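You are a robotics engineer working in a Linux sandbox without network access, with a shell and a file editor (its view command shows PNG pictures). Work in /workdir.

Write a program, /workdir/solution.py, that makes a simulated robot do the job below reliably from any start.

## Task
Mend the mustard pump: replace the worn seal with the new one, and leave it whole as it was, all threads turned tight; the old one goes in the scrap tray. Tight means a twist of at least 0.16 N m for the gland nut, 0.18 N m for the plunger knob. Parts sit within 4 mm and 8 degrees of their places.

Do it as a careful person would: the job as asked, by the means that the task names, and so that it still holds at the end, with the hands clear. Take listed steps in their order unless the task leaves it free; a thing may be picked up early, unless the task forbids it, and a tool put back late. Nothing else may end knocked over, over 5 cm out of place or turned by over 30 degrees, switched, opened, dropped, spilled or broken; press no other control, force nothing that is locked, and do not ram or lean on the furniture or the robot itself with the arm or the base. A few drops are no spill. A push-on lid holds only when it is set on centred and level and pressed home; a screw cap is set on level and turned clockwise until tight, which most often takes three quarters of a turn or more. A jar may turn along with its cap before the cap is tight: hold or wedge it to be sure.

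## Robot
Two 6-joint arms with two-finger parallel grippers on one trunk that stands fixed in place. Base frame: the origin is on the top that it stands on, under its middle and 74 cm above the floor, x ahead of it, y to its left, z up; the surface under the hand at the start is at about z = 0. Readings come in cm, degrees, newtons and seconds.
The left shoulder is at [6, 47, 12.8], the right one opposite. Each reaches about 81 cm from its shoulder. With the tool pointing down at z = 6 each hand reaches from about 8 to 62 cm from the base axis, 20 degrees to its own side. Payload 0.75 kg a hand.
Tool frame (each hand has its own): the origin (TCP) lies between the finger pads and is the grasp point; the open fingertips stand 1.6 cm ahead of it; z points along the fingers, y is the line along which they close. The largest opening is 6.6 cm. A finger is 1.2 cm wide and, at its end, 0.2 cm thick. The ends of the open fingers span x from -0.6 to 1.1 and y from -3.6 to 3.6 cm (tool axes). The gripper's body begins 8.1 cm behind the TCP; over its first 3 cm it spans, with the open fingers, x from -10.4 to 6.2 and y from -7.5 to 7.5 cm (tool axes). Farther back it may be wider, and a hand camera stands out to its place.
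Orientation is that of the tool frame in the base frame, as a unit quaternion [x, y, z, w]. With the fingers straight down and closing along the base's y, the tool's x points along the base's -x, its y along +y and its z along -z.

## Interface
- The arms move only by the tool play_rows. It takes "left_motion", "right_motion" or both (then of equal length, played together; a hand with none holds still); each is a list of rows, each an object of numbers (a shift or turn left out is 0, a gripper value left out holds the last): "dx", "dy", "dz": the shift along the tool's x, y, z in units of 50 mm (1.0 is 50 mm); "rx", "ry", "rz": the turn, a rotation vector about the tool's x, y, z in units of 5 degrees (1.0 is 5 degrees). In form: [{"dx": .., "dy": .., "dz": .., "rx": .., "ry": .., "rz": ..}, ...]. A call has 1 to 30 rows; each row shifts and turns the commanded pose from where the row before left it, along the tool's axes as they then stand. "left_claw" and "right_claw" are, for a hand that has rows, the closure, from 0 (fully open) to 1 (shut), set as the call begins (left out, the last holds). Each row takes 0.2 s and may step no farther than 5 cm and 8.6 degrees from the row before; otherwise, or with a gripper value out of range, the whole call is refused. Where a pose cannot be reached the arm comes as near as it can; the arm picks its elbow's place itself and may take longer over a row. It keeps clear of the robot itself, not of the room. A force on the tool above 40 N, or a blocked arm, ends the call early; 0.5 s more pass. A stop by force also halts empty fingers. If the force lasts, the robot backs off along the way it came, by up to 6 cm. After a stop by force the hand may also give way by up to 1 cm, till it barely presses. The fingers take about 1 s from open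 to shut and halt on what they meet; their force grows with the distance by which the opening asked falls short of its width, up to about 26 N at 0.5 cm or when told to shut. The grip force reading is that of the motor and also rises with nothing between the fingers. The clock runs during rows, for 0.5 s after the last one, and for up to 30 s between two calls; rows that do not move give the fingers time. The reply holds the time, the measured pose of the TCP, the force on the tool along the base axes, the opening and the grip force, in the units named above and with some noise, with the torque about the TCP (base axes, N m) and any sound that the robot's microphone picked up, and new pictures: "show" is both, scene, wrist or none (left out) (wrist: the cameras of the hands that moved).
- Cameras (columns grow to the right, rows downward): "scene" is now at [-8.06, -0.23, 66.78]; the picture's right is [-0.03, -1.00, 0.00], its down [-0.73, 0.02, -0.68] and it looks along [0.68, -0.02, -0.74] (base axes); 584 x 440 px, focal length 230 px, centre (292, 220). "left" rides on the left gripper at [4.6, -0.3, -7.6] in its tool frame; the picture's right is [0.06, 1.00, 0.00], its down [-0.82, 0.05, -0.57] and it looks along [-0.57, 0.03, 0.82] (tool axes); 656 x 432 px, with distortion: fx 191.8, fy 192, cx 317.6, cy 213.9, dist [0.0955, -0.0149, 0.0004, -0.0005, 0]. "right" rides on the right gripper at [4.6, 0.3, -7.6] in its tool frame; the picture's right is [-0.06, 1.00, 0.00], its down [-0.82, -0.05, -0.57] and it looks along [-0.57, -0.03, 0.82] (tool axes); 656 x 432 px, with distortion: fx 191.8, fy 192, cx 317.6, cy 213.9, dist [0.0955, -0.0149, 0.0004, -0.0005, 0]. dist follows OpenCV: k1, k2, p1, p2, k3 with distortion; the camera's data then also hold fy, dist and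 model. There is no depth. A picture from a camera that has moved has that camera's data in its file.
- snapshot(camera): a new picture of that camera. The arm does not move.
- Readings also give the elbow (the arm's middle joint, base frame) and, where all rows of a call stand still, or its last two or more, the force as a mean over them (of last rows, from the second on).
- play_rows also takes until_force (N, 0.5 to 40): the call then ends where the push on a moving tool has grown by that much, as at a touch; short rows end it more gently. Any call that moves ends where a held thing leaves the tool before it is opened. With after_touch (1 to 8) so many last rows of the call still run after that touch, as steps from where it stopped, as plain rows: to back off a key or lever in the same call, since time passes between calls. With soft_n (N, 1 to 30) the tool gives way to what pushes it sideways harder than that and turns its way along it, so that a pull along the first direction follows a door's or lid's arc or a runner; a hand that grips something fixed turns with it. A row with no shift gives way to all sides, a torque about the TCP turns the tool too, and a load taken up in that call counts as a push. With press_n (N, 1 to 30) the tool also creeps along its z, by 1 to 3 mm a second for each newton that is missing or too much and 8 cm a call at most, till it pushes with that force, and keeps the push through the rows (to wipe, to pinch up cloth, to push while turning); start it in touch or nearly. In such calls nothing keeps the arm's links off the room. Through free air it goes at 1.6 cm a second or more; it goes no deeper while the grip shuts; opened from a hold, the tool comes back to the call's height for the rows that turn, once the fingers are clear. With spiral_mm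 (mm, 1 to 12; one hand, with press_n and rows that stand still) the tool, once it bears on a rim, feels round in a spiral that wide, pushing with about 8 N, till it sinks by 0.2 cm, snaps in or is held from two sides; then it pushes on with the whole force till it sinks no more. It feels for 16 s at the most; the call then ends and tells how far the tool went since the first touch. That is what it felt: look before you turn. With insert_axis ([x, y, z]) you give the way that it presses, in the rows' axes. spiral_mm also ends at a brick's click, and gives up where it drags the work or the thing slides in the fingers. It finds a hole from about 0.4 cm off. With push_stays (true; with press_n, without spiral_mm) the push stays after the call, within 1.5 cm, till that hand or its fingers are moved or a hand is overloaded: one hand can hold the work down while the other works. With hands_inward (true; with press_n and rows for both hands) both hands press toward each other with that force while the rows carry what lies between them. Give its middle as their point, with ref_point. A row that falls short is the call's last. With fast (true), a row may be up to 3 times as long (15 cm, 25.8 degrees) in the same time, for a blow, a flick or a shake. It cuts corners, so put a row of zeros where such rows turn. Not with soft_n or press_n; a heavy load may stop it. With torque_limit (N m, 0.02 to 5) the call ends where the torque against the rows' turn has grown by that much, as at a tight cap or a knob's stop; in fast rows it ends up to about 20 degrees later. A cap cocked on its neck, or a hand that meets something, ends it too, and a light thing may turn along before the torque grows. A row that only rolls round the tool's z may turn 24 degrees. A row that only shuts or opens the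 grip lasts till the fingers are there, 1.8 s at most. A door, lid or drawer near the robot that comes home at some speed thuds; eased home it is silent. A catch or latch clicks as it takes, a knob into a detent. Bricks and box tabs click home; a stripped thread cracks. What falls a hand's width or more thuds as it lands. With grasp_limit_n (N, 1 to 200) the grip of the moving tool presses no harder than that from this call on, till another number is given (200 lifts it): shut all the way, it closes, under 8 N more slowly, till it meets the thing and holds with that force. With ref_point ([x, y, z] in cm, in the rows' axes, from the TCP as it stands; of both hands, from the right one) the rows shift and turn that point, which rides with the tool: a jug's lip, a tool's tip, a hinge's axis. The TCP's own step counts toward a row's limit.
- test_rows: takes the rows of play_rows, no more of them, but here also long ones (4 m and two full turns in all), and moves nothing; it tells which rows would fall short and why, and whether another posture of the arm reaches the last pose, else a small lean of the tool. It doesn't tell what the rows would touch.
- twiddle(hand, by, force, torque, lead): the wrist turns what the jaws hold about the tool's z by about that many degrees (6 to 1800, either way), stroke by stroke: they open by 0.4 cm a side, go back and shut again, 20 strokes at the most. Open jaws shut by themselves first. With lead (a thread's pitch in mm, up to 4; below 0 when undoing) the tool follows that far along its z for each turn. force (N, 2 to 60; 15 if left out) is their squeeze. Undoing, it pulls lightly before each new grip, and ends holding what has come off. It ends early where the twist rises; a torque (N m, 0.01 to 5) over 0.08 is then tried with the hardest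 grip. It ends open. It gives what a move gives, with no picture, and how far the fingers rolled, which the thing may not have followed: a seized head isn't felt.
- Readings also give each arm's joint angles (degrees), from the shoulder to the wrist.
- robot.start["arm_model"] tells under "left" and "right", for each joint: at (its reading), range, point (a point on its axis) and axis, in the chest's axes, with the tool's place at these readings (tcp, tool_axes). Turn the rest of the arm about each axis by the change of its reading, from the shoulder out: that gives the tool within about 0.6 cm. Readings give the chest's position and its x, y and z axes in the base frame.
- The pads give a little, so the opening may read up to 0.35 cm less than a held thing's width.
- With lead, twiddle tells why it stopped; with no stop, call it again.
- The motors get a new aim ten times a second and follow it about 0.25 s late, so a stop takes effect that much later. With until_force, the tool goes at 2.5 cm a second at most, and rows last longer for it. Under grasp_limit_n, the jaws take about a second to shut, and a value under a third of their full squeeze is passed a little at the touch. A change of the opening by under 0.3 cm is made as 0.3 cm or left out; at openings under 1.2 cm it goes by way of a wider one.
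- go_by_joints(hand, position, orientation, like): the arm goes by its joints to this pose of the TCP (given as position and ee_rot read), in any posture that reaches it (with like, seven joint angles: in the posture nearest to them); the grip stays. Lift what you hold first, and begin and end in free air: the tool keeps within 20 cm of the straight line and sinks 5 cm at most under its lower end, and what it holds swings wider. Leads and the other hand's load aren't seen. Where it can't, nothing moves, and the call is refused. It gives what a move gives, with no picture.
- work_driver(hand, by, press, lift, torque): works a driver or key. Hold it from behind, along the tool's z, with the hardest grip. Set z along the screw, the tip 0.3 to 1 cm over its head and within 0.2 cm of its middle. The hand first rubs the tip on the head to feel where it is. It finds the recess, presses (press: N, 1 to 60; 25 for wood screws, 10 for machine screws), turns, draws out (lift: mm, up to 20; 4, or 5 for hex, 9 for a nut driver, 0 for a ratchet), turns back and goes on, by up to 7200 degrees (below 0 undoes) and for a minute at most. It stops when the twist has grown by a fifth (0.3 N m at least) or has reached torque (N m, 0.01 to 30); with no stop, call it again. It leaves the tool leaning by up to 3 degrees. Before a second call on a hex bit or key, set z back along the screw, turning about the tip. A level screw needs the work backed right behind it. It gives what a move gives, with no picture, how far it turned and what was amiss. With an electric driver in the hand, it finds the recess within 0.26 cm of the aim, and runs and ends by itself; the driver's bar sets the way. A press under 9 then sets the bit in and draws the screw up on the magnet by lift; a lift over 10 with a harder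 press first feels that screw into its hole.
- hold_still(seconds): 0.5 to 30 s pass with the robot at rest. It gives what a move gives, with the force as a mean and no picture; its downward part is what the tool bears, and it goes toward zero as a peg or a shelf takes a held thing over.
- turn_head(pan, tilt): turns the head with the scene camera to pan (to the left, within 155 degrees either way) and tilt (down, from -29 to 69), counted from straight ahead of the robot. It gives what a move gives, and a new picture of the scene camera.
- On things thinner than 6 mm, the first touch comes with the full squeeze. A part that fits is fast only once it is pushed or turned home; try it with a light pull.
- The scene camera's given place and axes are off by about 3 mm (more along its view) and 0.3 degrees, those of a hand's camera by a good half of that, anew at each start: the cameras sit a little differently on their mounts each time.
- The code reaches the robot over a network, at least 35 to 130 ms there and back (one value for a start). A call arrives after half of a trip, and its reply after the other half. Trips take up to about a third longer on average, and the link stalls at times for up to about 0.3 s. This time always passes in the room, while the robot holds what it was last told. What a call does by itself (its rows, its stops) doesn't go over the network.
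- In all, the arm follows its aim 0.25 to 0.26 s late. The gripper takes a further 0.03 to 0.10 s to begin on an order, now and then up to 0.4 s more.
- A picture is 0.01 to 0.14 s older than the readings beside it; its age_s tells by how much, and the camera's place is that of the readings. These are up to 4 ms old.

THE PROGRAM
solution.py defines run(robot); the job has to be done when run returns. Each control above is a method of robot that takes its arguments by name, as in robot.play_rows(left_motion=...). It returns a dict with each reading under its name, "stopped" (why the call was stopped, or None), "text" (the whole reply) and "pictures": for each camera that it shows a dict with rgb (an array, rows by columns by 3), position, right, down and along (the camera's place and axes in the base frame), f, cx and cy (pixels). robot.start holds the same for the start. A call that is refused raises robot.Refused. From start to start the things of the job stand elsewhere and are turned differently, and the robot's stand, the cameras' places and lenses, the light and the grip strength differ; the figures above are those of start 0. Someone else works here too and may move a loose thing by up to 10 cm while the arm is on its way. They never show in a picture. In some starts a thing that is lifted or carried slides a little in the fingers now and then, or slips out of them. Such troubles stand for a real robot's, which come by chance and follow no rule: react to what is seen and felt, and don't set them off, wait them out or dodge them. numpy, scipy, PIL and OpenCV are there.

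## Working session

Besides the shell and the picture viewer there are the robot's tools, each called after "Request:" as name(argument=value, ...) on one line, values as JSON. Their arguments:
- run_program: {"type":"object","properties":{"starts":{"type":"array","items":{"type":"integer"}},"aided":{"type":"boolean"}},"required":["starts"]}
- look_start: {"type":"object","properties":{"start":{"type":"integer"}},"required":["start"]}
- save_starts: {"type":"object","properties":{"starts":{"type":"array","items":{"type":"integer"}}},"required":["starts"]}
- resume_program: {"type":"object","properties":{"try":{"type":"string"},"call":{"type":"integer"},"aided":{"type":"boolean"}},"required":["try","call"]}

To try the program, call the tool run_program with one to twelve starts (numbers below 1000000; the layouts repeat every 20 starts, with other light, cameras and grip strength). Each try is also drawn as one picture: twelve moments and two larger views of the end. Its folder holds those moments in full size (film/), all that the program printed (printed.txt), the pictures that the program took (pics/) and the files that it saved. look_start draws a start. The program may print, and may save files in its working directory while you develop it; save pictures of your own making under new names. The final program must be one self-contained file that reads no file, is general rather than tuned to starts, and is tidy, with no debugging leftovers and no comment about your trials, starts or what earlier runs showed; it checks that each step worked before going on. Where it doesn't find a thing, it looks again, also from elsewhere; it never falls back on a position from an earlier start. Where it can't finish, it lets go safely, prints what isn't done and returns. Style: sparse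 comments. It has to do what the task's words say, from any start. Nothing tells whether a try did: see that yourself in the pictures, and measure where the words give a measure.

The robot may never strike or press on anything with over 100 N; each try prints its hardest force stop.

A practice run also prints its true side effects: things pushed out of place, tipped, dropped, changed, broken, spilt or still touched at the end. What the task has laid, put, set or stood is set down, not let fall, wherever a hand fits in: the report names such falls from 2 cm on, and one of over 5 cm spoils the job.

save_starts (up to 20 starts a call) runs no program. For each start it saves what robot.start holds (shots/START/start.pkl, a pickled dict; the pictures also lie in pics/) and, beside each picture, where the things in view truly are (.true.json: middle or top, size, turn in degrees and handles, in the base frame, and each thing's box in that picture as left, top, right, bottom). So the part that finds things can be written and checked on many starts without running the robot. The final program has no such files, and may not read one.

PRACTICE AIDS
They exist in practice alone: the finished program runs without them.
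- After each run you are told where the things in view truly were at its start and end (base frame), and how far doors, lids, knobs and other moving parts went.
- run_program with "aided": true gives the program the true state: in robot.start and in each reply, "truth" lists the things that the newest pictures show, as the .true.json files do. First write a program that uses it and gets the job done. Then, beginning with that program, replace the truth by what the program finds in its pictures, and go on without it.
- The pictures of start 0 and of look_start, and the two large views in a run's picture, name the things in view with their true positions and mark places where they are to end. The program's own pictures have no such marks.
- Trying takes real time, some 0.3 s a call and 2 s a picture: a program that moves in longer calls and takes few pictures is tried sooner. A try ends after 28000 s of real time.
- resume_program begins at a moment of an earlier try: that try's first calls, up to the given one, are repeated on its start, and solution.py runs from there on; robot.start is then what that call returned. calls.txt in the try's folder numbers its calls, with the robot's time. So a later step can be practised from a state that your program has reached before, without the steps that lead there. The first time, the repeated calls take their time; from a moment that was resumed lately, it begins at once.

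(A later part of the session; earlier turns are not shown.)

View /tmp/m.png

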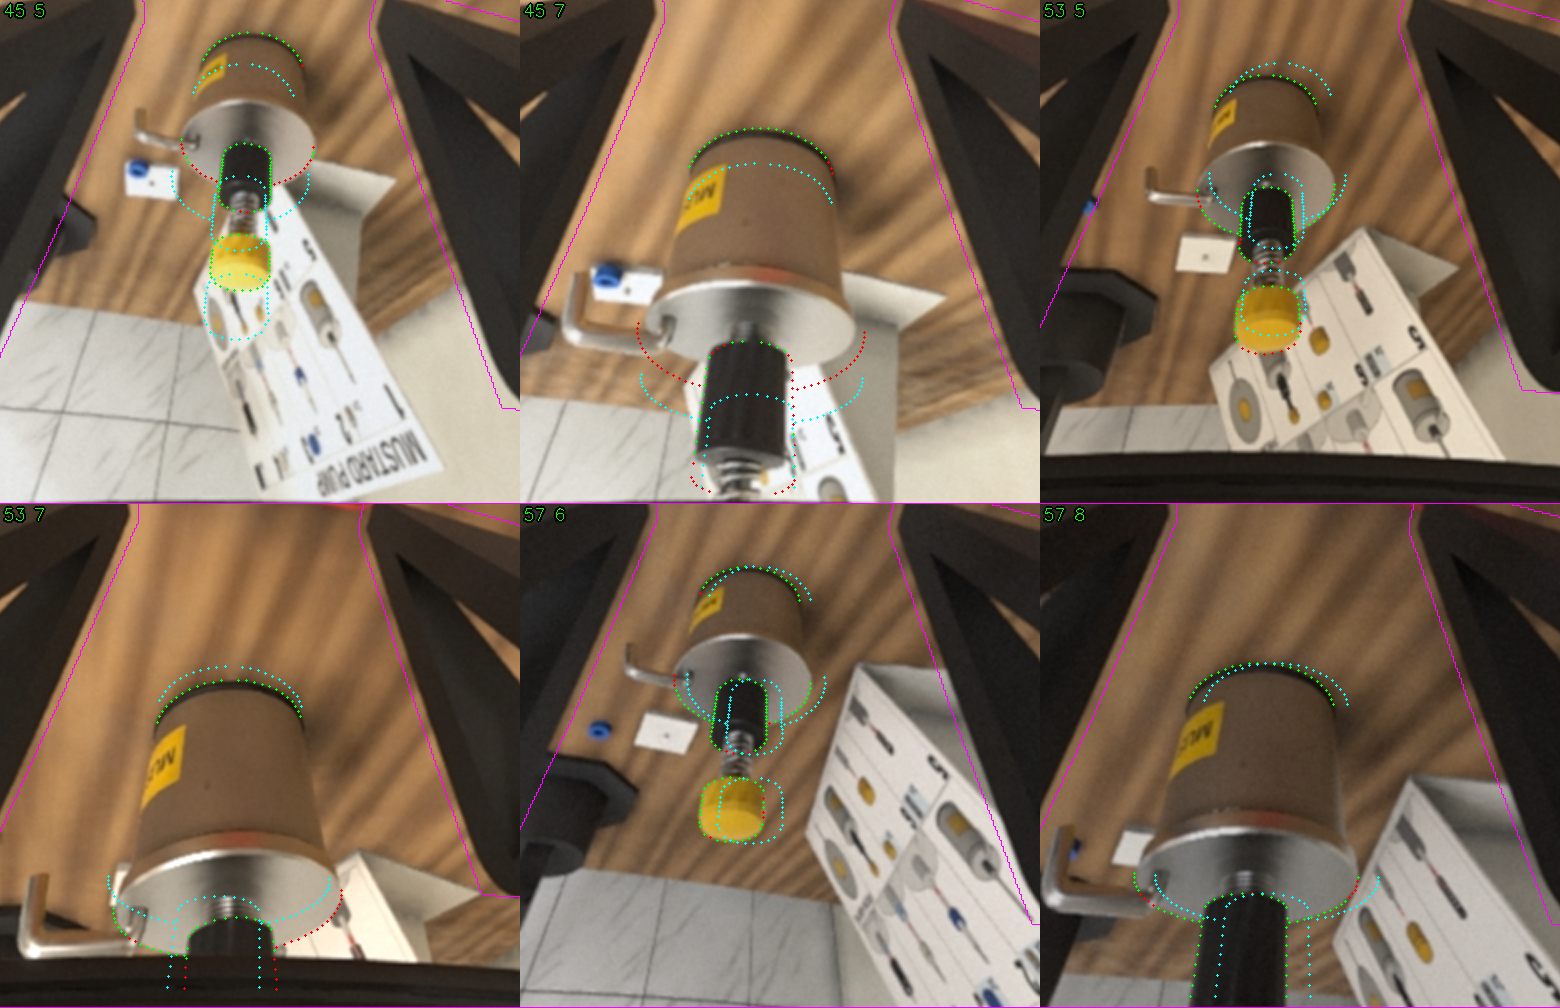

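```bash
cd /workdir && grep -n -B22 -A28 "which is not the spring" runs/034_start45/dbg.txt | cut -c1-230 | head -90
```

```text
298-  401 t810 open(5.61) ->  p [29.75 -8.14 14.05] r 161 w 5.63 Fz 2.0 Tz 0.01
299-   403 t814 see_pump(view403) -> Fit([29.78 -8.22  0.04] tilt [-0.18  0.15] lv [10.4  11.57] share [0.84 0.67]) [lv 11.61] T[29.5, -8.0, 13.6]/0/-164.0
300-   404 t816 close_on([29.73 -8.19 13.51], [0. 0. 1.], 12) ->  [held [-0.05 -0.    0.49] 0] T[29.5, -8.0, 13.6]/0/-164.0 p [29.77 -8.17 13.99] r -160 w 4.27 Fz 3.2 Tz -0.04
301-   ! 406 play_rows stopped in row 24 (right hand): the torque grew by the amount asked; the commanded pose is now the measured one stopped in row 24 (right hand): the torque grew by the amount asked; the commanded pose is now 
302-  406 t825 stroke(1, 12) -> reply [held [-0.05 -0.    0.49] 0] T[29.5, -8.0, 13.4]/0/-43.0 p [29.72 -8.13 13.83] r 84 w 4.21 Fz 3.5 Tz -0.14
303-  407 t826 open(5.61) ->  p [29.72 -8.13 13.82] r 83 w 5.62 Fz -0.1 Tz -0.04
304-   409 t829 see_pump(view409) -> Fit([29.73 -8.19 -0.05] tilt [ 0.06 -0.05] lv [10.4  11.55] share [0.8  0.57]) [lv 11.50] T[29.5, -8.0, 13.4]/0/-43.0
305-   410 t831 close_on([29.74 -8.2  13.4 ], [0. 0. 1.], 200) ->  [held [ 0.08 -0.    0.47] -0] T[29.5, -8.0, 13.4]/0/-43.0 p [29.66 -8.17 13.87] r -100 w 4.21 Fz 0.2 Tz -0.03
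306-   421 t844 open(5.61) ->  p [29.65 -8.17 13.79] r -74 w 5.58 Fz 2.9 Tz -0.01
307-  421 t844 tighten() -> True [lv 11.50] T[29.5, -8.0, 13.4]/0/-63.0
308-  422 t844 see_pump(view422) -> Fit([29.77 -8.18 -0.06] tilt [-0.17 -0.07] lv [10.4  11.54] share [0.83 0.53]) [lv 11.48] T[29.5, -8.0, 13.4]/0/-63.0
309-== checkpoint 9 call 423
310-====  fitting the spring
311-> install (spring)
312- > fetch (right, spring)
313-  > pick (right, spring)
314-   > find (right, spring)
315-     424 t849 open(3.65) ->  p [29.52 -8.37 24.31] r -76 w 3.67 Fz -4.7 Tz 0.01
316-      426 t854 spot_part(view426, [  8.8  -19.21   1.87], 14) -> () [at [  8.8  -19.21   1.87] [0. 0. 1.]] T[8.5, -18.9, 2.0]/0/-87.0
317-     426 t854 examine(view426) -> True s1.32 [at [  8.9  -19.24   1.91] [0. 0. 1.]] T[8.5, -18.9, 2.0]/0/-87.0
318-    426 t854 hover() -> [ 86.23   1.44 131.4   -3.98  48.44 -60.2 ] [at [  8.9  -19.24   1.91] [0. 0. 1.]] T[8.5, -18.9, 2.0]/0/-87.0
319-    431 t865 open(3.67) ->  p [  8.56 -19.21   2.31] r -60 w 3.71 Fz 1.8 Tz 0.0
320:   !! close_on: the fingers closed to 0.0 cm, which is not the spring
321:  !! pick: the fingers closed to 0.0 cm, which is not the spring
322: !! fetch: the fingers closed to 0.0 cm, which is not the spring
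323:!! install: the fingers closed to 0.0 cm, which is not the spring
324-> recover ()
325- > survey ()
326-> install (spring)
327- > fetch (right, spring)
328-  > pick (right, spring)
329-   > find (right, spring)
330-      437 t885 spot_part(view437, [  8.9  -19.24   1.91], 14) -> ([  2.07 -23.75   1.95]) [at [  8.9  -19.24   1.91] [0. 0. 1.]] T[1.3, -23.6, 2.0]/0/-106.0
331-     437 t885 examine(view437) -> True s1.56 [at [  1.57 -23.74   1.94] [0. 0. 1.]] T[1.3, -23.6, 2.0]/0/-106.0
332-      439 t892 spot_part(view439, [  1.57 -23.74   1.94], 14) -> ([  1.86 -23.83   1.95]) [at [  1.57 -23.74   1.94] [0. 0. 1.]] T[1.3, -23.6, 2.0]/0/-106.0
333-     439 t892 examine(view439) -> True s1.55 [at [  1.74 -23.87   1.87] [0. 0. 1.]] T[1.3, -23.6, 2.0]/0/-106.0
334-    439 t892 hover() -> [101.38  -6.09 140.39  -3.98  46.99  80.94] [at [  1.74 -23.87   1.87] [0. 0. 1.]] T[1.3, -23.6, 2.0]/0/-106.0
335-   443 t900 close_on([  1.74 -23.87   1.87], [0. 0. 1.], 20) ->  [held [0.24 0.   0.51] 0] T[1.4, -23.7, 2.0]/0/-106.0 p [  1.99 -23.87   2.38] r 81 w 2.11 Fz 5.2 Tz -0.07
336- > put_on (spring)
337-  447 t912 see_load(view447) -> 0.96 [held [-0.08  0.    0.85] 0] T[25.9, -10.4, 24.5]/0/96.0
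338-  447 t912 see_pump(view447) -> Fit([29.64 -8.19 -0.1 ] tilt [-0.09  0.22] lv [10.4  11.48] share [0.93 1.  ]) [held [-0.08  0.    0.85] 0] T[25.9, -10.4, 24.5]/0/96.0
339-  455 touch to [29.68 -8.08 22.8 ] err [ 0.1   0.09 -0.09] Fz 5.4
340-  456 touch to [29.7  -8.08 21.31] err [ 0.14 -0.01  0.81] Fz 10.3
341-   ! 457 play_rows stopped in row 1 (right hand): it sank and bears again, or is held from two sides; the commanded pose is now the measured one the right tool went since the first touch: [-0.23, 0.01, -4.07] | stopped in row 
342-  457 t930 feel() ->  [held [-0.08  0.    0.85] 0] T[29.5, -7.8, 17.3]/0/95.0 p [29.65 -8.1  18.06] r -162 w 2.09 Fz -0.5 Tz 0.01
343- 459 t932 open(3.45) ->  p [29.66 -8.1  18.06] r -162 w 3.47 Fz -0.7 Tz 0.01
344-  462 t936 see_pump(view462) -> Fit([29.6  -8.18 -0.13] tilt [-0.07  0.2 ] lv [10.4  11.48] share [0.96 1.  ])
345- 462 t936 on_rod() -> True [lv 15.30] T[29.5, -7.8, 17.3]/0/95.0
346-== checkpoint 10 call 462
347-====  fitting the plunger knob
348-> install (plunger knob)
349- > fetch (right, plunger knob)
350-  > pick (right, plunger knob)
351-   > find (right, plunger knob)
```

```bash
cd /workdir && awk '/fitting the new seal/,/fitting the bush/' runs/034_start50/dbg.txt | cut -c1-230
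```

```text
====  fitting the new seal
> install (new seal)
 > fetch (right, new seal)
  > pick (right, new seal)
   > find (right, new seal)
      232 t467 spot_part(view232, [ 13.23 -24.28   0.5 ], 14) -> ([ 12.06 -24.21   0.5 ]) [at [ 13.23 -24.28   0.5 ] [0. 0. 1.]] T[12.6, -23.9, 0.9]/21/111.0
     232 t467 examine(view232) -> True s1.73 [at [ 12.1  -24.19   0.55] [0. 0. 1.]] T[12.6, -23.9, 0.9]/21/111.0
    232 t467 hover() -> [ 75.82  -5.55 140.94   0.12  41.81  57.23] [at [ 12.1  -24.19   0.55] [0. 0. 1.]] T[12.6, -23.9, 0.9]/21/111.0
   238 t478 close_on([ 12.1  -24.19   0.55], [0. 0. 1.], 10) ->  [held [0.14 0.   1.21] 0] T[12.6, -23.8, 0.9]/21/112.0 p [ 12.24 -24.16   1.75] r 58 w 2.51 Fz 4.3 Tz -0.02
 > put_on (new seal)
  242 t489 see_load(view242) -> 0.90 [held [-0.17 -0.01  1.23] 1] T[25.9, -5.8, 23.1]/22/-42.0
  242 t489 see_pump(view242) -> Fit([29.47 -3.72 -0.13] tilt [ 0.   -0.01] lv [10.4] share [0.97]) [held [-0.17 -0.01  1.23] 1] T[25.9, -5.8, 23.1]/22/-42.0
  248 touch to [29.6  -3.61 21.6 ] err [ 0.07 -0.07  0.  ] Fz 5.5
  249 touch to [29.59 -3.61 20.2 ] err [-0.09 -0.07  0.78] Fz 10.0
   ! 250 play_rows stopped in row 1 (right hand): it sank and bears again, or is held from two sides; the commanded pose is now the measured one the right tool went since the first touch: [0.02, -0.04, -0.64] | stopped in row 1 (r
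  250 t504 feel() ->  [held [-0.17 -0.01  1.23] 1] T[29.6, -3.0, 19.3]/20/-42.0 p [29.5  -3.74 20.32] r -162 w 2.6 Fz -2.5 Tz 0.0
  251 touch to [29.58 -3.66 18.92] err [-0.06 -0.08  1.38] Fz 14.0
   ! 252 play_rows None the right tool went since the first touch: [0.01, 0.02, -0.27]
  252 t522 feel() ->  [held [-0.17 -0.01  1.23] 1] T[29.6, -3.0, 19.1]/12/-38.0 p [29.54 -3.72 20.04] r -163 w 2.57 Fz 13.6 Tz -0.03
 !! put_on: the new seal does not go over the rod
!! install: the new seal does not go over the rod
> recover ()
 > survey ()
 > set_down (right, [20])
  257 t536 stance([20]) -> [ 79.81  42.65  65.64   0.12  68.91 -70.78]
  260 t548 see_load(view260) -> 1.00 [held [-0.1  -0.01  1.09] 0] T[18.0, 4.0, 3.1]/4/-108.0
  265 touch to [16.58  4.94  1.41] err [-0.08 -0.06  0.3 ] Fz 13.3
  267 t558 open(4.23) ->  p [16.42  4.9   1.73] r -69 w 4.25 Fz -1.9 Tz 0.01
   269 t560 spot_part(view269, [16.42  4.94  0.62], 14) -> ([16.44  4.87  0.5 ]) [at [16.42  4.94  0.62] [0. 0. 1.]] T[16.1, 5.3, 0.5]/0/-107.0
  269 t560 examine(view269) -> True s1.61 [at [16.39  4.89  0.44] [0. 0. 1.]] T[16.1, 5.3, 0.5]/0/-107.0
> install (new seal)
 > fetch (right, new seal)
  > pick (right, new seal)
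   > find (right, new seal)
      271 t562 spot_part(view271, [16.39  4.89  0.44], 14) -> ([16.44  4.86  0.5 ]) [at [16.39  4.89  0.44] [0. 0. 1.]] T[16.1, 5.3, 0.5]/0/-107.0
     271 t562 examine(view271) -> True s1.53 [at [16.4   4.87  0.46] [0. 0. 1.]] T[16.1, 5.3, 0.5]/0/-107.0
    271 t562 hover() -> [ 80.36  42.65  65.38   0.12  69.17 -64.24] [at [16.4   4.87  0.46] [0. 0. 1.]] T[16.1, 5.3, 0.5]/0/-107.0
   274 t568 close_on([16.4   4.87  0.46], [0. 0. 1.], 10) ->  [held [0.42 0.   1.26] -0] T[16.1, 5.3, 0.5]/0/-107.0 p [16.08  5.13  1.72] r -65 w 2.48 Fz 5.5 Tz -0.04
 > put_on (new seal)
  277 t576 see_load(view277) -> 1.00 [held [ 0.32 -0.    1.44] 0] T[27.4, -5.3, 23.4]/1/-28.0
  277 t576 see_pump(view277) -> Fit([29.48 -3.76 -0.09] tilt [ 0.01 -0.01] lv [10.4] share [0.94]) [held [ 0.32 -0.    1.44] 0] T[27.4, -5.3, 23.4]/1/-28.0
  283 touch to [29.25 -3.99 21.79] err [-0.05  0.04  0.03] Fz 7.9
  284 touch to [29.25 -3.99 20.42] err [-0.01 -0.05  0.23] Fz 6.8
  285 touch to [29.24 -4.   19.25] err [ 0.02 -0.04 -0.09] Fz 6.3
  286 touch to [29.24 -3.99 17.75] err [ 0.04 -0.04  0.09] Fz 5.5
  287 touch to [29.25 -3.99 16.45] err [ 0.01 -0.02  0.1 ] Fz 4.9
  288 touch to [29.25 -3.99 15.14] err [ 0.03 -0.06  0.12] Fz 3.9
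  289 touch to [29.25 -3.99 14.34] err [ 0.03 -0.06  0.43] Fz 5.6
 291 t594 open(4.03) ->  p [29.3  -4.05 14.78] r -161 w 4.03 Fz -2.5 Tz 0.01
  294 t598 see_pump(view294) -> Fit([29.49 -3.73 -0.1 ] tilt [0. 0.] lv [10.4] share [0.94])
 294 t598 on_rod() -> True [lv 12.70] T[29.6, -3.0, 13.2]/0/-31.0
== checkpoint 7 call 294
====  fitting the bush
```

```bash
cd /workdir && wc -l src/*.py dev/*.py && cat src/a_vision.py src/b_hand.py
```

```text
   332 src/a_vision.py
   275 src/b_hand.py
   106 src/c_parts.py
   142 src/d_table.py
   676 src/e_job.py
    37 dev/ba.py
    57 dev/ba2.py
   122 dev/base.py
    46 dev/dbg.py
    26 dev/e1.py
    21 dev/e2.py
    19 dev/e3.py
    21 dev/e4.py
    18 dev/e5.py
    51 dev/e6.py
    13 dev/e7.py
    26 dev/e8.py
    41 dev/fing.py
   158 dev/fit.py
    24 dev/kin.py
    16 dev/mont.py
    17 dev/off.py
     6 dev/sub.py
    81 dev/trace.py
    20 dev/vis.py
    45 dev/x0.py
     9 dev/x1.py
    21 dev/x2.py
    39 dev/x3.py
     6 dev/x4.py
    17 dev/y1.py
    14 dev/y2.py
    26 dev/y3.py
    40 dev/y4.py
    38 dev/y5.py
    31 dev/y6.py
    20 dev/y7.py
  2657 total
"""Replaces the worn seal of the mustard pump. Lengths are in cm, angles in degrees."""
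from contextlib import suppress

import cv2
import numpy as np
from scipy.ndimage import distance_transform_edt, map_coordinates
from scipy.spatial.transform import Rotation

UP = np.array([0., 0., 1.])
FLAT = np.array([1., 1., 0.])
CELL = .5
GROUND = np.stack(np.meshgrid(np.arange(-15, 75, CELL), np.arange(-70, 70, CELL), 0., indexing='ij'), -1)[:, :, 0]


def unit(v):
    return v / (np.linalg.norm(v, axis=-1, keepdims=True) + 1e-12)


def rot(v):
    return cv2.Rodrigues(np.radians(np.asarray(v, float)))[0]


def rotvec(R):
    return Rotation.from_matrix(R).as_rotvec(degrees=True)


def angle(a, b):
    return float(np.degrees(np.arccos(np.clip(a @ b, -1, 1))))


def basis(axis, toward):
    e = unit(toward - axis * (axis @ toward))
    return np.stack([e, np.cross(axis, e), axis], 1)


def heading(degrees):
    return rot(degrees * UP)[:, 0]


def rims(r, z0, z1, foot, axis=UP, n=16):
    """Points on the two rims of a cylinder."""
    th = np.arange(n) * 2 * np.pi / n
    P = np.concatenate([np.c_[r * np.cos(th), r * np.sin(th), np.full(n, z)] for z in (z0, z1)])
    return foot + P @ basis(axis, np.array([.6, .7, .1])).T


def refine(residual, x, sigma, weight, scale, rounds=3):
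    """Robust Gauss-Newton with a zero-mean prior on x."""
    for _ in range(rounds):
        r = residual(x)
        J = np.stack([(residual(x + 1e-4 * e) - r) / 1e-4 for e in np.eye(len(x))], 1)
        Jw = J.T * (weight / (1 + (r / scale) ** 2))
        x = x - np.linalg.solve(Jw @ J + np.diag(sigma ** -2.), Jw @ r + x / sigma ** 2)
    return x


class Shape:
    """A round part: solids (r, z0, z1) and the edges (arc, r, z, channel) that it shows, true to within rough."""

    def __init__(self, solids, edges, rough=0.):
        self.solids, self.edges, self.rough = solids, edges, rough
        self.radius = max(s[0] for s in solids)
        self.height = max(s[2] for s in solids)


class View:
    """A picture and its camera."""

    def __init__(self, pic, R=None, t=None):
        self.rgb = pic['rgb'].astype(np.float32)
        if R is None:
            u, _, v = np.linalg.svd(np.stack([pic['right'], pic['down'], pic['along']], 1))
            R, t = u @ v, np.array(pic['position'], float)
        self.R, self.t = R, t
        self.K = np.array([[pic['f'], 0, pic['cx']], [0, pic.get('fy', pic['f']), pic['cy']], [0, 0, 1.]])
        self.dist = np.array(pic.get('dist', [0.] * 5), float)
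        self.h, self.w = self.rgb.shape[:2]
        self.free = self.changed = np.ones((self.h, self.w), bool)
        self.cache = {}

    def pixels(self, Q):
        z = np.maximum(Q[..., 2], .5)
        x, y = Q[..., 0] / z, Q[..., 1] / z
        k1, k2, p1, p2, _ = self.dist
        r2 = np.minimum(x * x + y * y, 4.5)
        g = 1 + k1 * r2 + k2 * r2 * r2
        x, y = x * g + 2 * p1 * x * y + p2 * (r2 + 2 * x * x), y * g + p1 * (r2 + 2 * y * y) + 2 * p2 * x * y
        return np.stack([self.K[0, 0] * x + self.K[0, 2], self.K[1, 1] * y + self.K[1, 2]], -1)

    def project(self, P):
        return self.pixels((np.asarray(P, float) - self.t) @ self.R)

    def rays(self, uv):
        uv = np.asarray(uv, float).reshape(-1, 1, 2)
        n = cv2.undistortPointsIter(uv, self.K, self.dist, None, None, (3, 30, 1e-6))[:, 0]
        return unit(np.c_[n, np.ones(len(n))]) @ self.R.T

    def on_plane(self, uv, z):
        d = self.rays(uv)
        return self.t + d * ((z - self.t[2]) / np.minimum(d[:, 2:], -1e-3))

    def sees(self, uv):
        u, v = np.round(uv).astype(int).T
        inside = (u > 4) & (u < self.w - 5) & (v > 4) & (v < self.h - 5)
        return inside & self.free[np.clip(v, 0, self.h - 1), np.clip(u, 0, self.w - 1)]

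    def values(self, image, P):
        """What an image of this view holds at those of these points that are in sight."""
        uv = self.project(P)
        u, v = uv[self.sees(uv)].round().astype(int).T
        return image[v, u]

    def hull(self, P):
        return cv2.convexHull(np.clip(self.project(P), -2000, 2000).round().astype(np.int32))

    def shadow(self, bodies, margin=0):
        """The pixels that these convex bodies cover."""
        out = np.zeros((self.h, self.w), np.uint8)
        for P in bodies:
            if ((P - self.t) @ self.R[:, 2]).max() > 1:
                cv2.fillConvexPoly(out, self.hull(P), 1)
        return cv2.dilate(out, np.ones((2 * margin + 1,) * 2, np.uint8)) > 0

    def mask(self, colour):
        if 'tints' not in self.cache:
            r, g, b = cv2.split(np.log(cv2.GaussianBlur(self.rgb, (0, 0), .8) + 8))
            tints = np.stack([r - g, g - b, (r + g + b) / 3], -1)
            top = self.values(tints, GROUND[30:140:3, 60:220:3].reshape(-1, 3))
            top = np.r_[top[(top[:, 0] > .1) & (abs(top[:, 1] - top[:, 0] - .15) < .25)], [WOOD]]
            wood = np.median(top[top[:, :2].sum(1) >= np.median(top[:, :2].sum(1))], 0)
            wood = np.median(np.r_[top[abs(top - wood)[:, :2].sum(1) < .15], [wood]], 0)
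            self.cache['tints'] = cv2.split(tints - wood)
        return COLOURS[colour](*self.cache['tints']) & self.free

    def compare(self, earlier):
        """Notes what has changed since an earlier picture, if that was taken from the same place."""
        if np.linalg.norm(rotvec(self.R.T @ earlier.R)) < .3:
            now, then = (np.log(cv2.GaussianBlur(view.rgb, (0, 0), .8) + 25) for view in (self, earlier))
            self.changed = abs(now - then - np.median(now - then, (0, 1))).max(2) > .13

    def channel(self, name):
        if name not in self.cache:
            r, g, b = cv2.split(cv2.GaussianBlur(self.rgb, (0, 0), .6))
            self.cache[name] = CHANNELS[name](r, g, b)
        return self.cache[name]


def closed(image, size):
    return cv2.morphologyEx(image, cv2.MORPH_CLOSE, cv2.getStructuringElement(cv2.MORPH_ELLIPSE, (size, size)))


def texture(level):
    """High where fine bright and dark lines lie close together."""
    return closed(np.minimum(closed(level, 5) + closed(-level, 5), .3), 9)


def contrast(level):
    mean, square = (cv2.GaussianBlur(x, (0, 0), 2) for x in (level, level ** 2))
    return np.sqrt(np.maximum(square - mean ** 2, 0))


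# Each channel is higher on its part than around it; a step of 1 is a faint edge.
CHANNELS = {
    'yellow': lambda r, g, b: (np.minimum(r, g) - b) / 10,
    'grey': lambda r, g, b: 20 * (b - r) / ((r + g + b) / 3 + 30),
    'dark': lambda r, g, b: -(r + g + b) / 24,
    'black': lambda r, g, b: CHANNELS['dark'](r, g, b) + .6 * CHANNELS['grey'](r, g, b),
    'white': lambda r, g, b: (b - .4 * r) / 7,
    'blue': lambda r, g, b: (b - r) / 8,
    'ochre': lambda r, g, b: 20 * (2 * np.log(g + 8) - np.log(r + 8) - np.log(b + 8)),
    'coil': lambda r, g, b: 12 * texture(np.log((r + g + b) / 3 + 25)) + .6 * closed(CHANNELS['grey'](r, g, b), 7),
}

# Colours by their log red/green, log green/blue and log brightness, each less that of the table top.
WOOD = np.float32([.25, .35, 4.65])
COLOURS = {
    'wood': lambda a, b, v: (abs(a) < .09) & (abs(b) < .15) & (a + b > -.17),
    'red': lambda a, b, v: (a > .25) & (a - b > .3),
    'yellow': lambda a, b, v: (b > .5) & (a < .15),
    'ochre': lambda a, b, v: (b - 1.5 * a > .17) & (b > .08) & (b < .55),
    'blue': lambda a, b, v: a + b < -.95,
    'white': lambda a, b, v: (a + b < -.2) & (a + b > -.9) & (v > 0),
    'black': lambda a, b, v: (a + b < -.2) & (a + b > -.9) & (v < -.1) | (v < -1.2),
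    'steel': lambda a, b, v: (a + b < -.17) & (a + b > -.9) & (v > -.55),
    'grey': lambda a, b, v: (a + b < -.17) & (a + b > -.9),
    'coil': lambda a, b, v: (closed(-a - b, 7) > .08) & (a + b > -.9) & (contrast(v) > .08),
}


def hidden(P, eye, solids):
    out = np.zeros(len(P), bool)
    D = eye - P + [0, 0, 1e-9]
    nearest = -(P[:, :2] * D[:, :2]).sum(1) / ((D[:, :2] ** 2).sum(1) + 1e-9)
    for r, z0, z1 in solids:
        ta, tb = (z0 - P[:, 2]) / D[:, 2], (z1 - P[:, 2]) / D[:, 2]
        lo, hi = np.maximum(np.minimum(ta, tb), 0), np.minimum(np.maximum(ta, tb), 1)
        t = np.clip(nearest, lo, np.maximum(hi, lo))
        out |= (hi > lo) & (np.linalg.norm(P[:, :2] + t[:, None] * D[:, :2], axis=1) < r)
    return out


def outline(edge, eye, focal):
    """Points, tangents and outward normals of an edge, for an eye in the x-z plane."""
    arc, r, z = edge[:3]
    limb = np.arccos(min(r / (eye[0] + 1e-9), 1))
    if arc in ('top', 'bottom'):
        arc = 'far' if (eye[2] > z) == (arc == 'top') else 'near'
    if arc == 'side':
        n = max(2, int((z[1] - z[0]) * 3)) if limb > .3 else 0
        zs, th = np.tile(np.linspace(z[0], z[1], n + 2)[1:-1], 2), np.repeat([limb, -limb], n)
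        T = np.tile(UP, (2 * n, 1))
    else:
        n = int(np.clip(1.8 * r * focal / np.hypot(eye[0], eye[2] - z), 20, 120))
        th = (np.arange(n) + .5) / n * 2 * np.pi - np.pi
        lo, hi = {'far': (limb, 4), 'back': (1.9, 4), 'near': (0, limb), 'all': (0, 4)}[arc]
        th = th[(abs(th) > lo) & (abs(th) < hi)]
        zs, T = th * 0 + z, np.stack([-np.sin(th), np.cos(th), th * 0], 1)
    N = np.stack([np.cos(th), np.sin(th), th * 0], 1)
    return N * r + zs[:, None] * UP, T, N


def edge_points(view, shapes, foot, axis, levels, blockers):
    B = basis(axis, view.t - foot)
    eye, groups = (view.t - foot) @ B, []
    for i, (shape, h) in enumerate(zip(shapes, levels)):
        own = [(r - .06, z0 + .03, z1 - .03) for r, z0, z1 in shape.solids]
        above = [(r + .12, z0 + k + .03, z1 + k + .1) for other, k in zip(shapes[i + 1:], levels[i + 1:])
                 for r, z0, z1 in other.solids]
        for edge in shape.edges:
            P, T, N = outline(edge, eye - h * UP, view.K[0, 0])
            W = foot + (P + h * UP) @ B.T
            uv = view.project(W)
            n = unit(view.project(W + .01 * T @ B.T) - uv)[:, ::-1] * [1, -1]
            n *= np.sign(((view.project(W + .01 * N @ B.T) - uv) * n).sum(1))[:, None]
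            ok = view.sees(uv) & ~hidden(P, eye - h * UP, own) & ~hidden(P + h * UP, eye, above)
            if edge[0] == 'top':
                ok &= ~hidden(P, 2 * P - eye + h * UP, own)
            for other, c, a in blockers:
                C = basis(a, view.t - c)
                ok &= ~hidden((W - c) @ C, (view.t - c) @ C, [(r + .2, z0 - .15, z1 + .15) for r, z0, z1 in other.solids])
            if ok.any():
                groups.append(dict(part=np.full(ok.sum(), i), channel=edge[3], P=P[ok], uv=uv[ok], n=n[ok]))
    return B, groups


def find_edges(view, channel, uv, n, reach):
    """Offset along each normal at which the channel falls most, and a weight for it."""
    t = np.arange(-reach - 1, reach + 1.01, .5)
    profile = 0
    for side in (-1, 0, 1):
        q = uv[:, None] + n[:, None] * t[:, None] + side * n[:, None, ::-1] * [1, -1]
        profile = profile + map_coordinates(view.channel(channel), [q[..., 1], q[..., 0]], order=1, mode='nearest') / 3
    G, t = profile[:, :-4] - profile[:, 4:], t[2:-2]
    peak = (G[:, 1:-1] >= G[:, :-2]) & (G[:, 1:-1] > G[:, 2:])
    score = np.where(peak, G[:, 1:-1] * (1 - .5 * (t[1:-1] / reach) ** 2), 0)
    k, i = score.argmax(1) + 1, np.arange(len(uv))
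    before, top, after = G[i, k - 1], G[i, k], G[i, k + 1]
    offset = t[k] + .5 * np.clip(.5 * (before - after) / np.minimum(before - 2 * top + after, -1e-6), -1, 1)
    return offset, np.where(score.max(1) > 0, np.clip(top - .6, 0, 1), 0)


def best_shift(view, groups, reach):
    d = np.arange(-reach, reach + 1)
    score = np.zeros((len(d), len(d)))
    for g in groups:
        gy, gx = np.gradient(cv2.GaussianBlur(view.channel(g['channel']), (0, 0), 1.5))
        u, v = g['uv'].round().astype(int).T[:, :, None, None]
        u, v = np.clip(u + d, 0, view.w - 1), np.clip(v + d[:, None], 0, view.h - 1)
        fall = -(gx[v, u] * g['n'][:, 0, None, None] + gy[v, u] * g['n'][:, 1, None, None])
        score += (np.clip(fall, -.3, 1) * view.free[v, u]).sum(0)
    row, col = np.unravel_index(score.argmax(), score.shape)
    return np.array([d[col], d[row]], float)


def patches(view, mask, shape, z):
    """Middles, taken at height z, of the patches that are about as large as the shape would be there."""
    mask = cv2.morphologyEx(mask.astype(np.uint8), cv2.MORPH_CLOSE, np.ones((3, 3), np.uint8))
    _, _, stats, middles = cv2.connectedComponentsWithStats(mask)
    found = []
    for area, uv in zip(stats[1:, 4], middles[1:]):
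        if area > 5 and view.rays(uv)[0, 2] < -.2:
            p = view.on_plane(uv, z)[0]
            size = area / (cv2.contourArea(view.hull(rims(shape.radius, -shape.height / 2, shape.height / 2, p))) + 1)
            if .12 < size < 2.2:
                found.append((abs(np.log(size)), p))
    return [p for _, p in sorted(found, key=lambda f: f[0])]


class Fit:
    """Pose of coaxial shapes in a view, from a guess and how far off it may be."""

    def __init__(self, view, shapes, foot, axis, levels=(0,), shift=.5, tilt=2., slide=0., search=0, blockers=()):
        count, levels = len(shapes), np.array(levels, float)
        sigma = np.r_[np.ones(3) * shift, [np.radians(tilt)] * 2, np.ones(count) * slide] + 1e-5
        pivot, across = levels.mean() + shapes[-1].height / 2, basis(axis, view.t - foot)[:, :2]

        def pose(x):
            a = unit(axis + across @ x[3:5])
            return foot + pivot * (axis - a) + x[:3], a, levels + x[5:]

        def residual(x):
            c, a, h = pose(x)
            return ((view.project(c + (P + h[part, None] * UP) @ basis(a, B[:, 0]).T) - found) * n).sum(1)

        x, slack = np.zeros(5 + count), max(1, shapes[0].rough * view.K[0, 0] / np.linalg.norm(view.t - foot))
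        self.view, self.foot, self.axis, self.levels = view, foot, axis, levels
        self.share, self.count = np.zeros(count), np.zeros(count, int)
        for reach in (0,) * bool(search) + (6, 4, 2.5, 2, 2):
            B, groups = edge_points(view, shapes, *pose(x), blockers)
            if not groups:
                return
            P, uv, n, part = (np.concatenate([g[k] for g in groups]) for k in ('P', 'uv', 'n', 'part'))
            if reach:
                reach = max(reach, round(1.5 * slack))
                offset, weight = np.hstack([find_edges(view, g['channel'], g['uv'], g['n'], reach) for g in groups])
                found = uv + n * offset[:, None]
                x = refine(residual, x, sigma, weight * 1.5, reach / 4)
            else:
                shifts = [best_shift(view, [g for g in groups if g['part'][0] == i], search) for i in range(count)]
                found = uv + np.array(shifts)[part]
                x = refine(residual, x, sigma, np.full(len(P), .03), 8)
        self.foot, self.axis, self.levels = pose(x)
        good = (weight > .3) & (abs(residual(x)) < slack)
        self.count = np.bincount(part[good], minlength=count)
        self.share = self.count / np.maximum(np.bincount(part, minlength=count), 1)
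        self.points = (P + self.levels[part, None] * UP)[good], found[good], n[good]
        self.uv, self.good = uv, good

    def at(self, height):
        return self.foot + height * self.axis


JOINTS = [0, 1, 3, 4, 5, 6]
PLAY = np.array([.17, .85, .45, .22, .3, .3])  # how far friction leaves each joint behind its aim
RUN_UP = np.array([.3, .7, .9, .35, .5, 0])  # and how far each has to go to get over it
OPEN = 6.6
TIP = 1.65
FINGER_EDGE = np.array([[1.507, 1.635, -1.5], [.928, .014, 1.712], [-.08, -.01, 1.646], [-1.762, .454, -3.]])
FINGER_HULL = np.r_[FINGER_EDGE, [[2., 3.2, -4.], [2.2, 4.5, -6.], [-2.6, .7, -5.5], [-2.6, 4.5, -5.5]]]
KEYS = ('dx', 'dy', 'dz', 'rx', 'ry', 'rz')
STILL = np.zeros((1, 6))


class Trouble(Exception):
    pass


def lattice(*spans, step):
    """Points on the faces of a box."""
    P = np.stack(np.meshgrid(*(np.linspace(a, b, int((b - a) / step) + 2) for a, b in spans)), -1).reshape(-1, 3)
    return np.unique(P[((P == P.min(0)) | (P == P.max(0))).any(1)], axis=0)


FINGER = np.r_[lattice((-.3, 1.), (0, .3), (.6, TIP), step=1.2), lattice((-1.2, 1.4), (0, 1.2), (-1.2, -.4), step=1.4),
               lattice((-2, 1.8), (.4, 2.6), (-3.4, -2.4), step=1.5), lattice((-2.3, 2.2), (.4, 2.7), (-5.8, -4.4), step=1.6)]
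BODY = np.r_[lattice((-2.4, 2.4), (-7.5, 7.5), (-9.4, -7), step=1.7), lattice((3.5, 6.2), (-1.2, 1.2), (-9, -7.2), step=1.9),
             lattice((-11.2, -7.5), (-2.7, 2.7), (-13, -9.3), step=1.9), lattice((-6, -4), (-2.7, 2.7), (-13, -10.6), step=2.5),
             lattice((-3.2, 3.2), (-3.2, 3.2), (-22, -12), step=3.4)]


class Hand:
    """One arm. Its poses are those of a model that is corrected by what its camera sees."""

    def __init__(self, robot, side):
        self.robot, self.side, self.sign = robot, side, 1 if side == 'left' else -1
        model, chest = robot.start['arm_model'][side], np.array([0, 0, robot.start['chest position'][2]])
        self.q0, self.range = np.array(model['at'])[JOINTS], np.array(model['range'], float)[JOINTS]
        self.range[4, 0] = 10  # keeps the wrist from flipping
        self.points, self.axes = np.array(model['point'])[JOINTS] + chest, unit(np.array(model['axis'])[JOINTS])
        self.base = self.points[0] * FLAT
        self.p0 = np.array(model['tcp']) + chest
        self.R0 = Rotation.from_matrix(np.array(model['tool_axes']).T).as_matrix()
        self.mount = np.array([4.66, -.28 * self.sign, -7.57])
        self.mount_R = Rotation.from_euler('zyx', (90 - 4.2 * self.sign, -35, -2.42 * self.sign), degrees=True).as_matrix()
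        self.fix = np.zeros(12)  # joint offsets, shift and turn of the camera
        self.sag = np.zeros(6)
        self.load, self.grip = None, None
        self.take(robot.start)
        self.along = -UP
        self.drop_aim()

    def chain(self, q):
        R, t, points, axes = np.eye(3), np.zeros(3), [], []
        for point, axis, turn in zip(self.points, self.axes, q - self.q0):
            points.append(R @ point + t)
            axes.append(R @ axis)
            Q = rot(axis * turn)
            t, R = t + R @ (point - Q @ point), R @ Q
        return R @ self.p0 + t, R @ self.R0, np.array(points), np.array(axes)

    def pose(self, q):
        return self.chain(q + self.fix[:6])[:2]

    def jacobian(self, q):
        p, R, points, axes = self.chain(q)
        return p, R, np.vstack([np.radians(np.cross(axes, p - points).T), axes.T])

    def solve(self, p, along, roll, q):
        """Joint angles near q that put the TCP at p with the fingers pointing along; None if out of reach."""
        q = np.r_[q[:5], roll]
        for _ in range(20):
            at, R, J = self.jacobian(q + self.fix[:6])
            e = np.r_[p - at, R[:, :2].T @ np.degrees(np.cross(R[:, 2], along))]
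            if abs(e).max() < 3e-3:
                return q
            J = np.vstack([J[:3], R[:, :2].T @ J[3:]])[:, :5]
            step = np.linalg.solve(J.T @ J + 1e-4 * np.eye(5), J.T @ e)
            q[:5] += step * min(1, 25 / abs(step).max())
            q[:5] = np.clip(q[:5], self.range[:5, 0] + 3, self.range[:5, 1] - 2)
        return None

    def posture(self, p, along=-UP, roll=0.):
        out = p - self.base
        yaw = self.q0[0] + self.axes[0, 2] * np.degrees(np.arctan2(out[1], out[0]) - self.heading())
        return self.solve(p, along, roll, np.array([yaw, 20, 95, 0, 70, 0]))

    def heading(self):
        out = self.points[4] - self.base
        return np.arctan2(out[1], out[0])

    def rolled(self, q, x):
        """q with the roll that brings the tool's x nearest to x."""
        R = self.pose(q)[1]
        roll = (q[5] - self.sign * np.degrees(np.arctan2(R[:, 1] @ x, R[:, 0] @ x)) + 180) % 360 - 180
        return np.r_[q[:5], np.clip(roll, -170, 170)]

    def placed(self, p, R, near=None):
        """Posture with the TCP at p and these tool axes; None if out of reach."""
        q = self.posture(p, R[:, 2]) if near is None else self.solve(p, R[:, 2], near[5], near)
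        return None if q is None else self.rolled(q, R[:, 0])

    def backed(self, q, by):
        p, R = self.pose(q)
        return self.placed(p - by * R[:, 2], R, q)

    def take(self, reply):
        self.reply = reply
        q = np.array(reply[self.side + '_joint angles'])[JOINTS]
        p, R, J = self.jacobian(q)
        read = Rotation.from_quat(reply[self.side + '_ee_rot']).as_matrix()
        Jw = J.T * np.array([100, 100, 100, 15, 15, 15.]) ** 2
        e = np.r_[reply[self.side + '_position'] - p, rotvec(read @ R.T)]
        self.q = q + np.linalg.solve(Jw @ J + 900 * np.eye(6), Jw @ e)
        self.p, self.R = self.pose(self.q)
        self.width, self.twist = reply[self.side + '_grip_width'], reply[self.side + '_torque'][2]
        return reply

    def drop_aim(self):
        self.lag = np.zeros(6)
        self.aim = self.chain(self.q + self.sag)[:2]

    def play(self, rows, width=None, **options):
        """Plays rows of shifts (cm) and turns (degrees) along the tool's axes."""
        options[self.side + '_motion'] = [dict(zip(KEYS, (np.array(row) / 5).tolist())) for row in rows]
        if width is not None:
            options[self.side + '_claw'] = float(np.clip(1 - width / OPEN, 0, 1))
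        reply = self.take(self.robot.play_rows(**options))
        for row in rows:
            p, R = self.aim
            self.aim = p + R @ row[:3], R @ rot(row[3:])
        if reply['stopped'] or 'spiral_mm' in options:
            self.drop_aim()
        if self.load and self.slipped():
            raise Trouble(f'the {self.load.name} slipped from the fingers')
        if reply['stopped'] and not {'torque_limit', 'spiral_mm'} & set(options):
            raise Trouble(f'the {self.side} arm was stopped: {reply["stopped"]}')
        return reply

    def follow(self, path, touching=False):
        """Plays a joint path, aiming ahead of each joint by its friction."""
        lag, anchor, (p, R), rows = self.lag, self.q, self.aim, []
        for q in path:
            moves = abs(q - anchor) > .3 * PLAY
            lag, anchor = np.where(moves, PLAY * np.sign(q - anchor), lag), np.where(moves, q, anchor)
            p1, R1 = self.chain(q + lag + self.sag)[:2]
            for left in range(int(max(np.linalg.norm(p1 - p) / 4.8, np.linalg.norm(rotvec(R.T @ R1)) / 8.4)) + 1, 0, -1):
                rows.append(np.r_[R.T @ (p1 - p), rotvec(R.T @ R1)] / left)
                p, R = p + R @ rows[-1][:3], R @ rot(rows[-1][3:])
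        self.along = self.pose(path[-1])[1][:, 2]
        for i in range(0, len(rows), 30):
            self.play(rows[i:i + 30])
        behind = path[-1] + lag - self.q
        self.lag = np.clip(behind, -1.5 * PLAY, 1.5 * PLAY)
        if not touching:
            self.sag = self.sag + behind - self.lag

    def line(self, q, end, step=3.):
        """Joint path from q to end, with the TCP on a straight line if that is within reach."""
        (p0, R0), (p1, R1) = self.pose(q), self.pose(end)
        swing = abs(end[5] - q[5]) + abs(end[0] - q[0]) + angle(R0[:, 2], R1[:, 2])
        n, path = int(max(np.linalg.norm(p1 - p0) / step, swing / 7)) + 1, [q]
        for t in np.arange(1, n + 1) / n:
            along = unit(R0[:, 2] * (1 - t) + R1[:, 2] * t)
            path.append(self.solve(p0 + (p1 - p0) * t, along, q[5] + (end[5] - q[5]) * t, path[-1]))
            if path[-1] is None or abs(path[-1] - path[-2]).max() > 20:
                return list(np.linspace(q, end, max(n, int(abs(end - q).max() / 6) + 1) + 1)[1:])
        return path[1:]

    def reach(self, p, R=None):
        """Posture at p with these tool axes, or with the present ones."""
        q = self.placed(p, np.c_[self.R[:, :2], self.along] if R is None else R, self.q)
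        if q is None:
            raise Trouble(f'the {self.side} hand does not reach {np.round(p, 1)}')
        return q

    def move(self, p, R=None, step=3., touching=False):
        self.follow(self.line(self.q, self.reach(p, R), step), touching)

    def settle(self, p, across, deep=.26):
        """Comes up to p from behind, correcting the aim each time, as sticking joints ignore small steps."""
        end = self.reach(p)
        back = self.reach(p - .6 * self.along) - end
        way = np.where([0, 1, 1, 0, 1, 0] * back > 0, -1, 1)
        start = end - way * np.maximum(abs(back), RUN_UP)
        path = self.line(self.q, start, 1.5)
        for gain in (1, .6, .6, .6, .6):
            e = self.R.T @ (p - self.p)
            if np.hypot(*e[:2]) < across and abs(e[2]) < deep:
                break
            self.follow(path + [start, (start + end) / 2, end], True)
            self.sag, self.lag, path = self.sag + gain * (end - self.q), way * PLAY, [start]

    def relax(self, down=0.):
        """Aims where the hand is, so that it pulls on nothing."""
        (p, R), (p1, R1) = self.aim, self.chain(self.q + self.sag)[:2]
        self.lag = np.zeros(6)
        self.play([np.r_[R.T @ (p1 - down * UP - p), rotvec(R.T @ R1)] / 2] * 2)

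    def feel(self):
        """Presses down and circles until what it holds sinks no more."""
        self.play(STILL, press_n=5, spiral_mm=3, insert_axis=(-UP @ self.aim[1]).tolist())

    def spin(self, roll):
        """Rolls the wrist alone."""
        turn = (roll - self.q[5]) * -self.sign
        n = int(abs(turn) // 23) + 1
        self.play([[0, 0, 0, 0, 0, turn / n]] * n)

    def shut(self, force):
        self.play(STILL, 0, grasp_limit_n=force)

    def open(self, width):
        self.load = None
        self.play(STILL, width)

    def slipped(self):
        return self.width < .72 * self.grip

    def load_pose(self):
        return self.p + self.R @ self.load.held[0], self.R @ self.load.held[1]

    def outline(self, width):
        """Points on the hand and on what it holds, in the tool frame."""
        finger = FINGER + [0, width / 2, 0]
        held = [self.load.points(*self.load.held)] if self.load else []
        return np.concatenate([finger, finger * [1, -1, 1], BODY] + held)

    def camera(self, q, fix):
        p, R = self.chain(q + fix[:6])[:2]
        return R @ self.mount_R @ rot(fix[9:12]), p + R @ (self.mount + fix[6:9])

    def look(self):
        reply = self.play(STILL, show='wrist')
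        view = View(reply['pictures'][self.side], *self.camera(self.q, self.fix))
        fingers = [self.p + ((FINGER_HULL + [0, self.width / 2, 0]) * [1, side, 1]) @ self.R.T for side in (-1, 1)]
        view.q, view.free = self.q, ~view.shadow(fingers, 3)
        return view

    def find_mount(self, reply):
        """Finds how the camera sits on the hand from the outline of the open fingers."""
        view = View(reply['pictures'][self.side], self.mount_R, self.mount)
        P, T = [], []
        for side in (-1, 1):
            corners = (FINGER_EDGE + [0, OPEN / 2, 0]) * [1, side, 1]
            for a, b, n in zip(corners, corners[1:], (16, 8, 20)):
                P.append(np.linspace(a, b, n + 4)[2:-2])
                T.append(np.tile(side * (b - a), (n, 1)))
        P, T, x = np.concatenate(P), np.concatenate(T), np.zeros(3)
        for reach in (12, 10, 8, 6, 4, 3, 2, 2):
            uv = view.project(P - x)
            n = unit(view.project(P + .001 * T - x) - uv)[:, ::-1] * [-1, 1]
            offset, weight = find_edges(view, 'dark', uv, n, reach)
            x = refine(lambda x: ((view.project(P - x) - uv) * n).sum(1) - offset, x, np.full(3, .25), weight, reach / 4, 2)
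        found = np.mean((abs(offset) < .7) & (weight > .3)) > .6
        self.mount = self.mount + x * found
        return found

    def calibrate(self, fits, foot):
        """Corrects the arm model so that the upright pump stands in one place in all these views."""
        def residual(x):
            out, c = [], foot + np.r_[x[12:], 0]
            for fit in fits:
                (R, t), (P, uv, n) = self.camera(fit.view.q, x), fit.points
                out.append(((fit.view.pixels((c + P @ basis(UP, t - c).T - t) @ R) - uv) * n).sum(1))
            return np.concatenate(out)

        sigma = np.array([1.2, .8, 1.2, 2, 2, 2, .03, .03, .05, .25, .25, .25, .5, .5])
        x = refine(residual, np.zeros(14), sigma, .3, 30)
        x = refine(residual, x, sigma, .3, 1)
        self.misfit = np.mean(abs(residual(x)) > 1.5)
        if self.misfit > .15:
            raise Trouble('the views of the pump do not agree')
        self.fix = x[:12]
        self.p, self.R = self.pose(self.q)
        return foot + np.r_[x[12:], 0]
```

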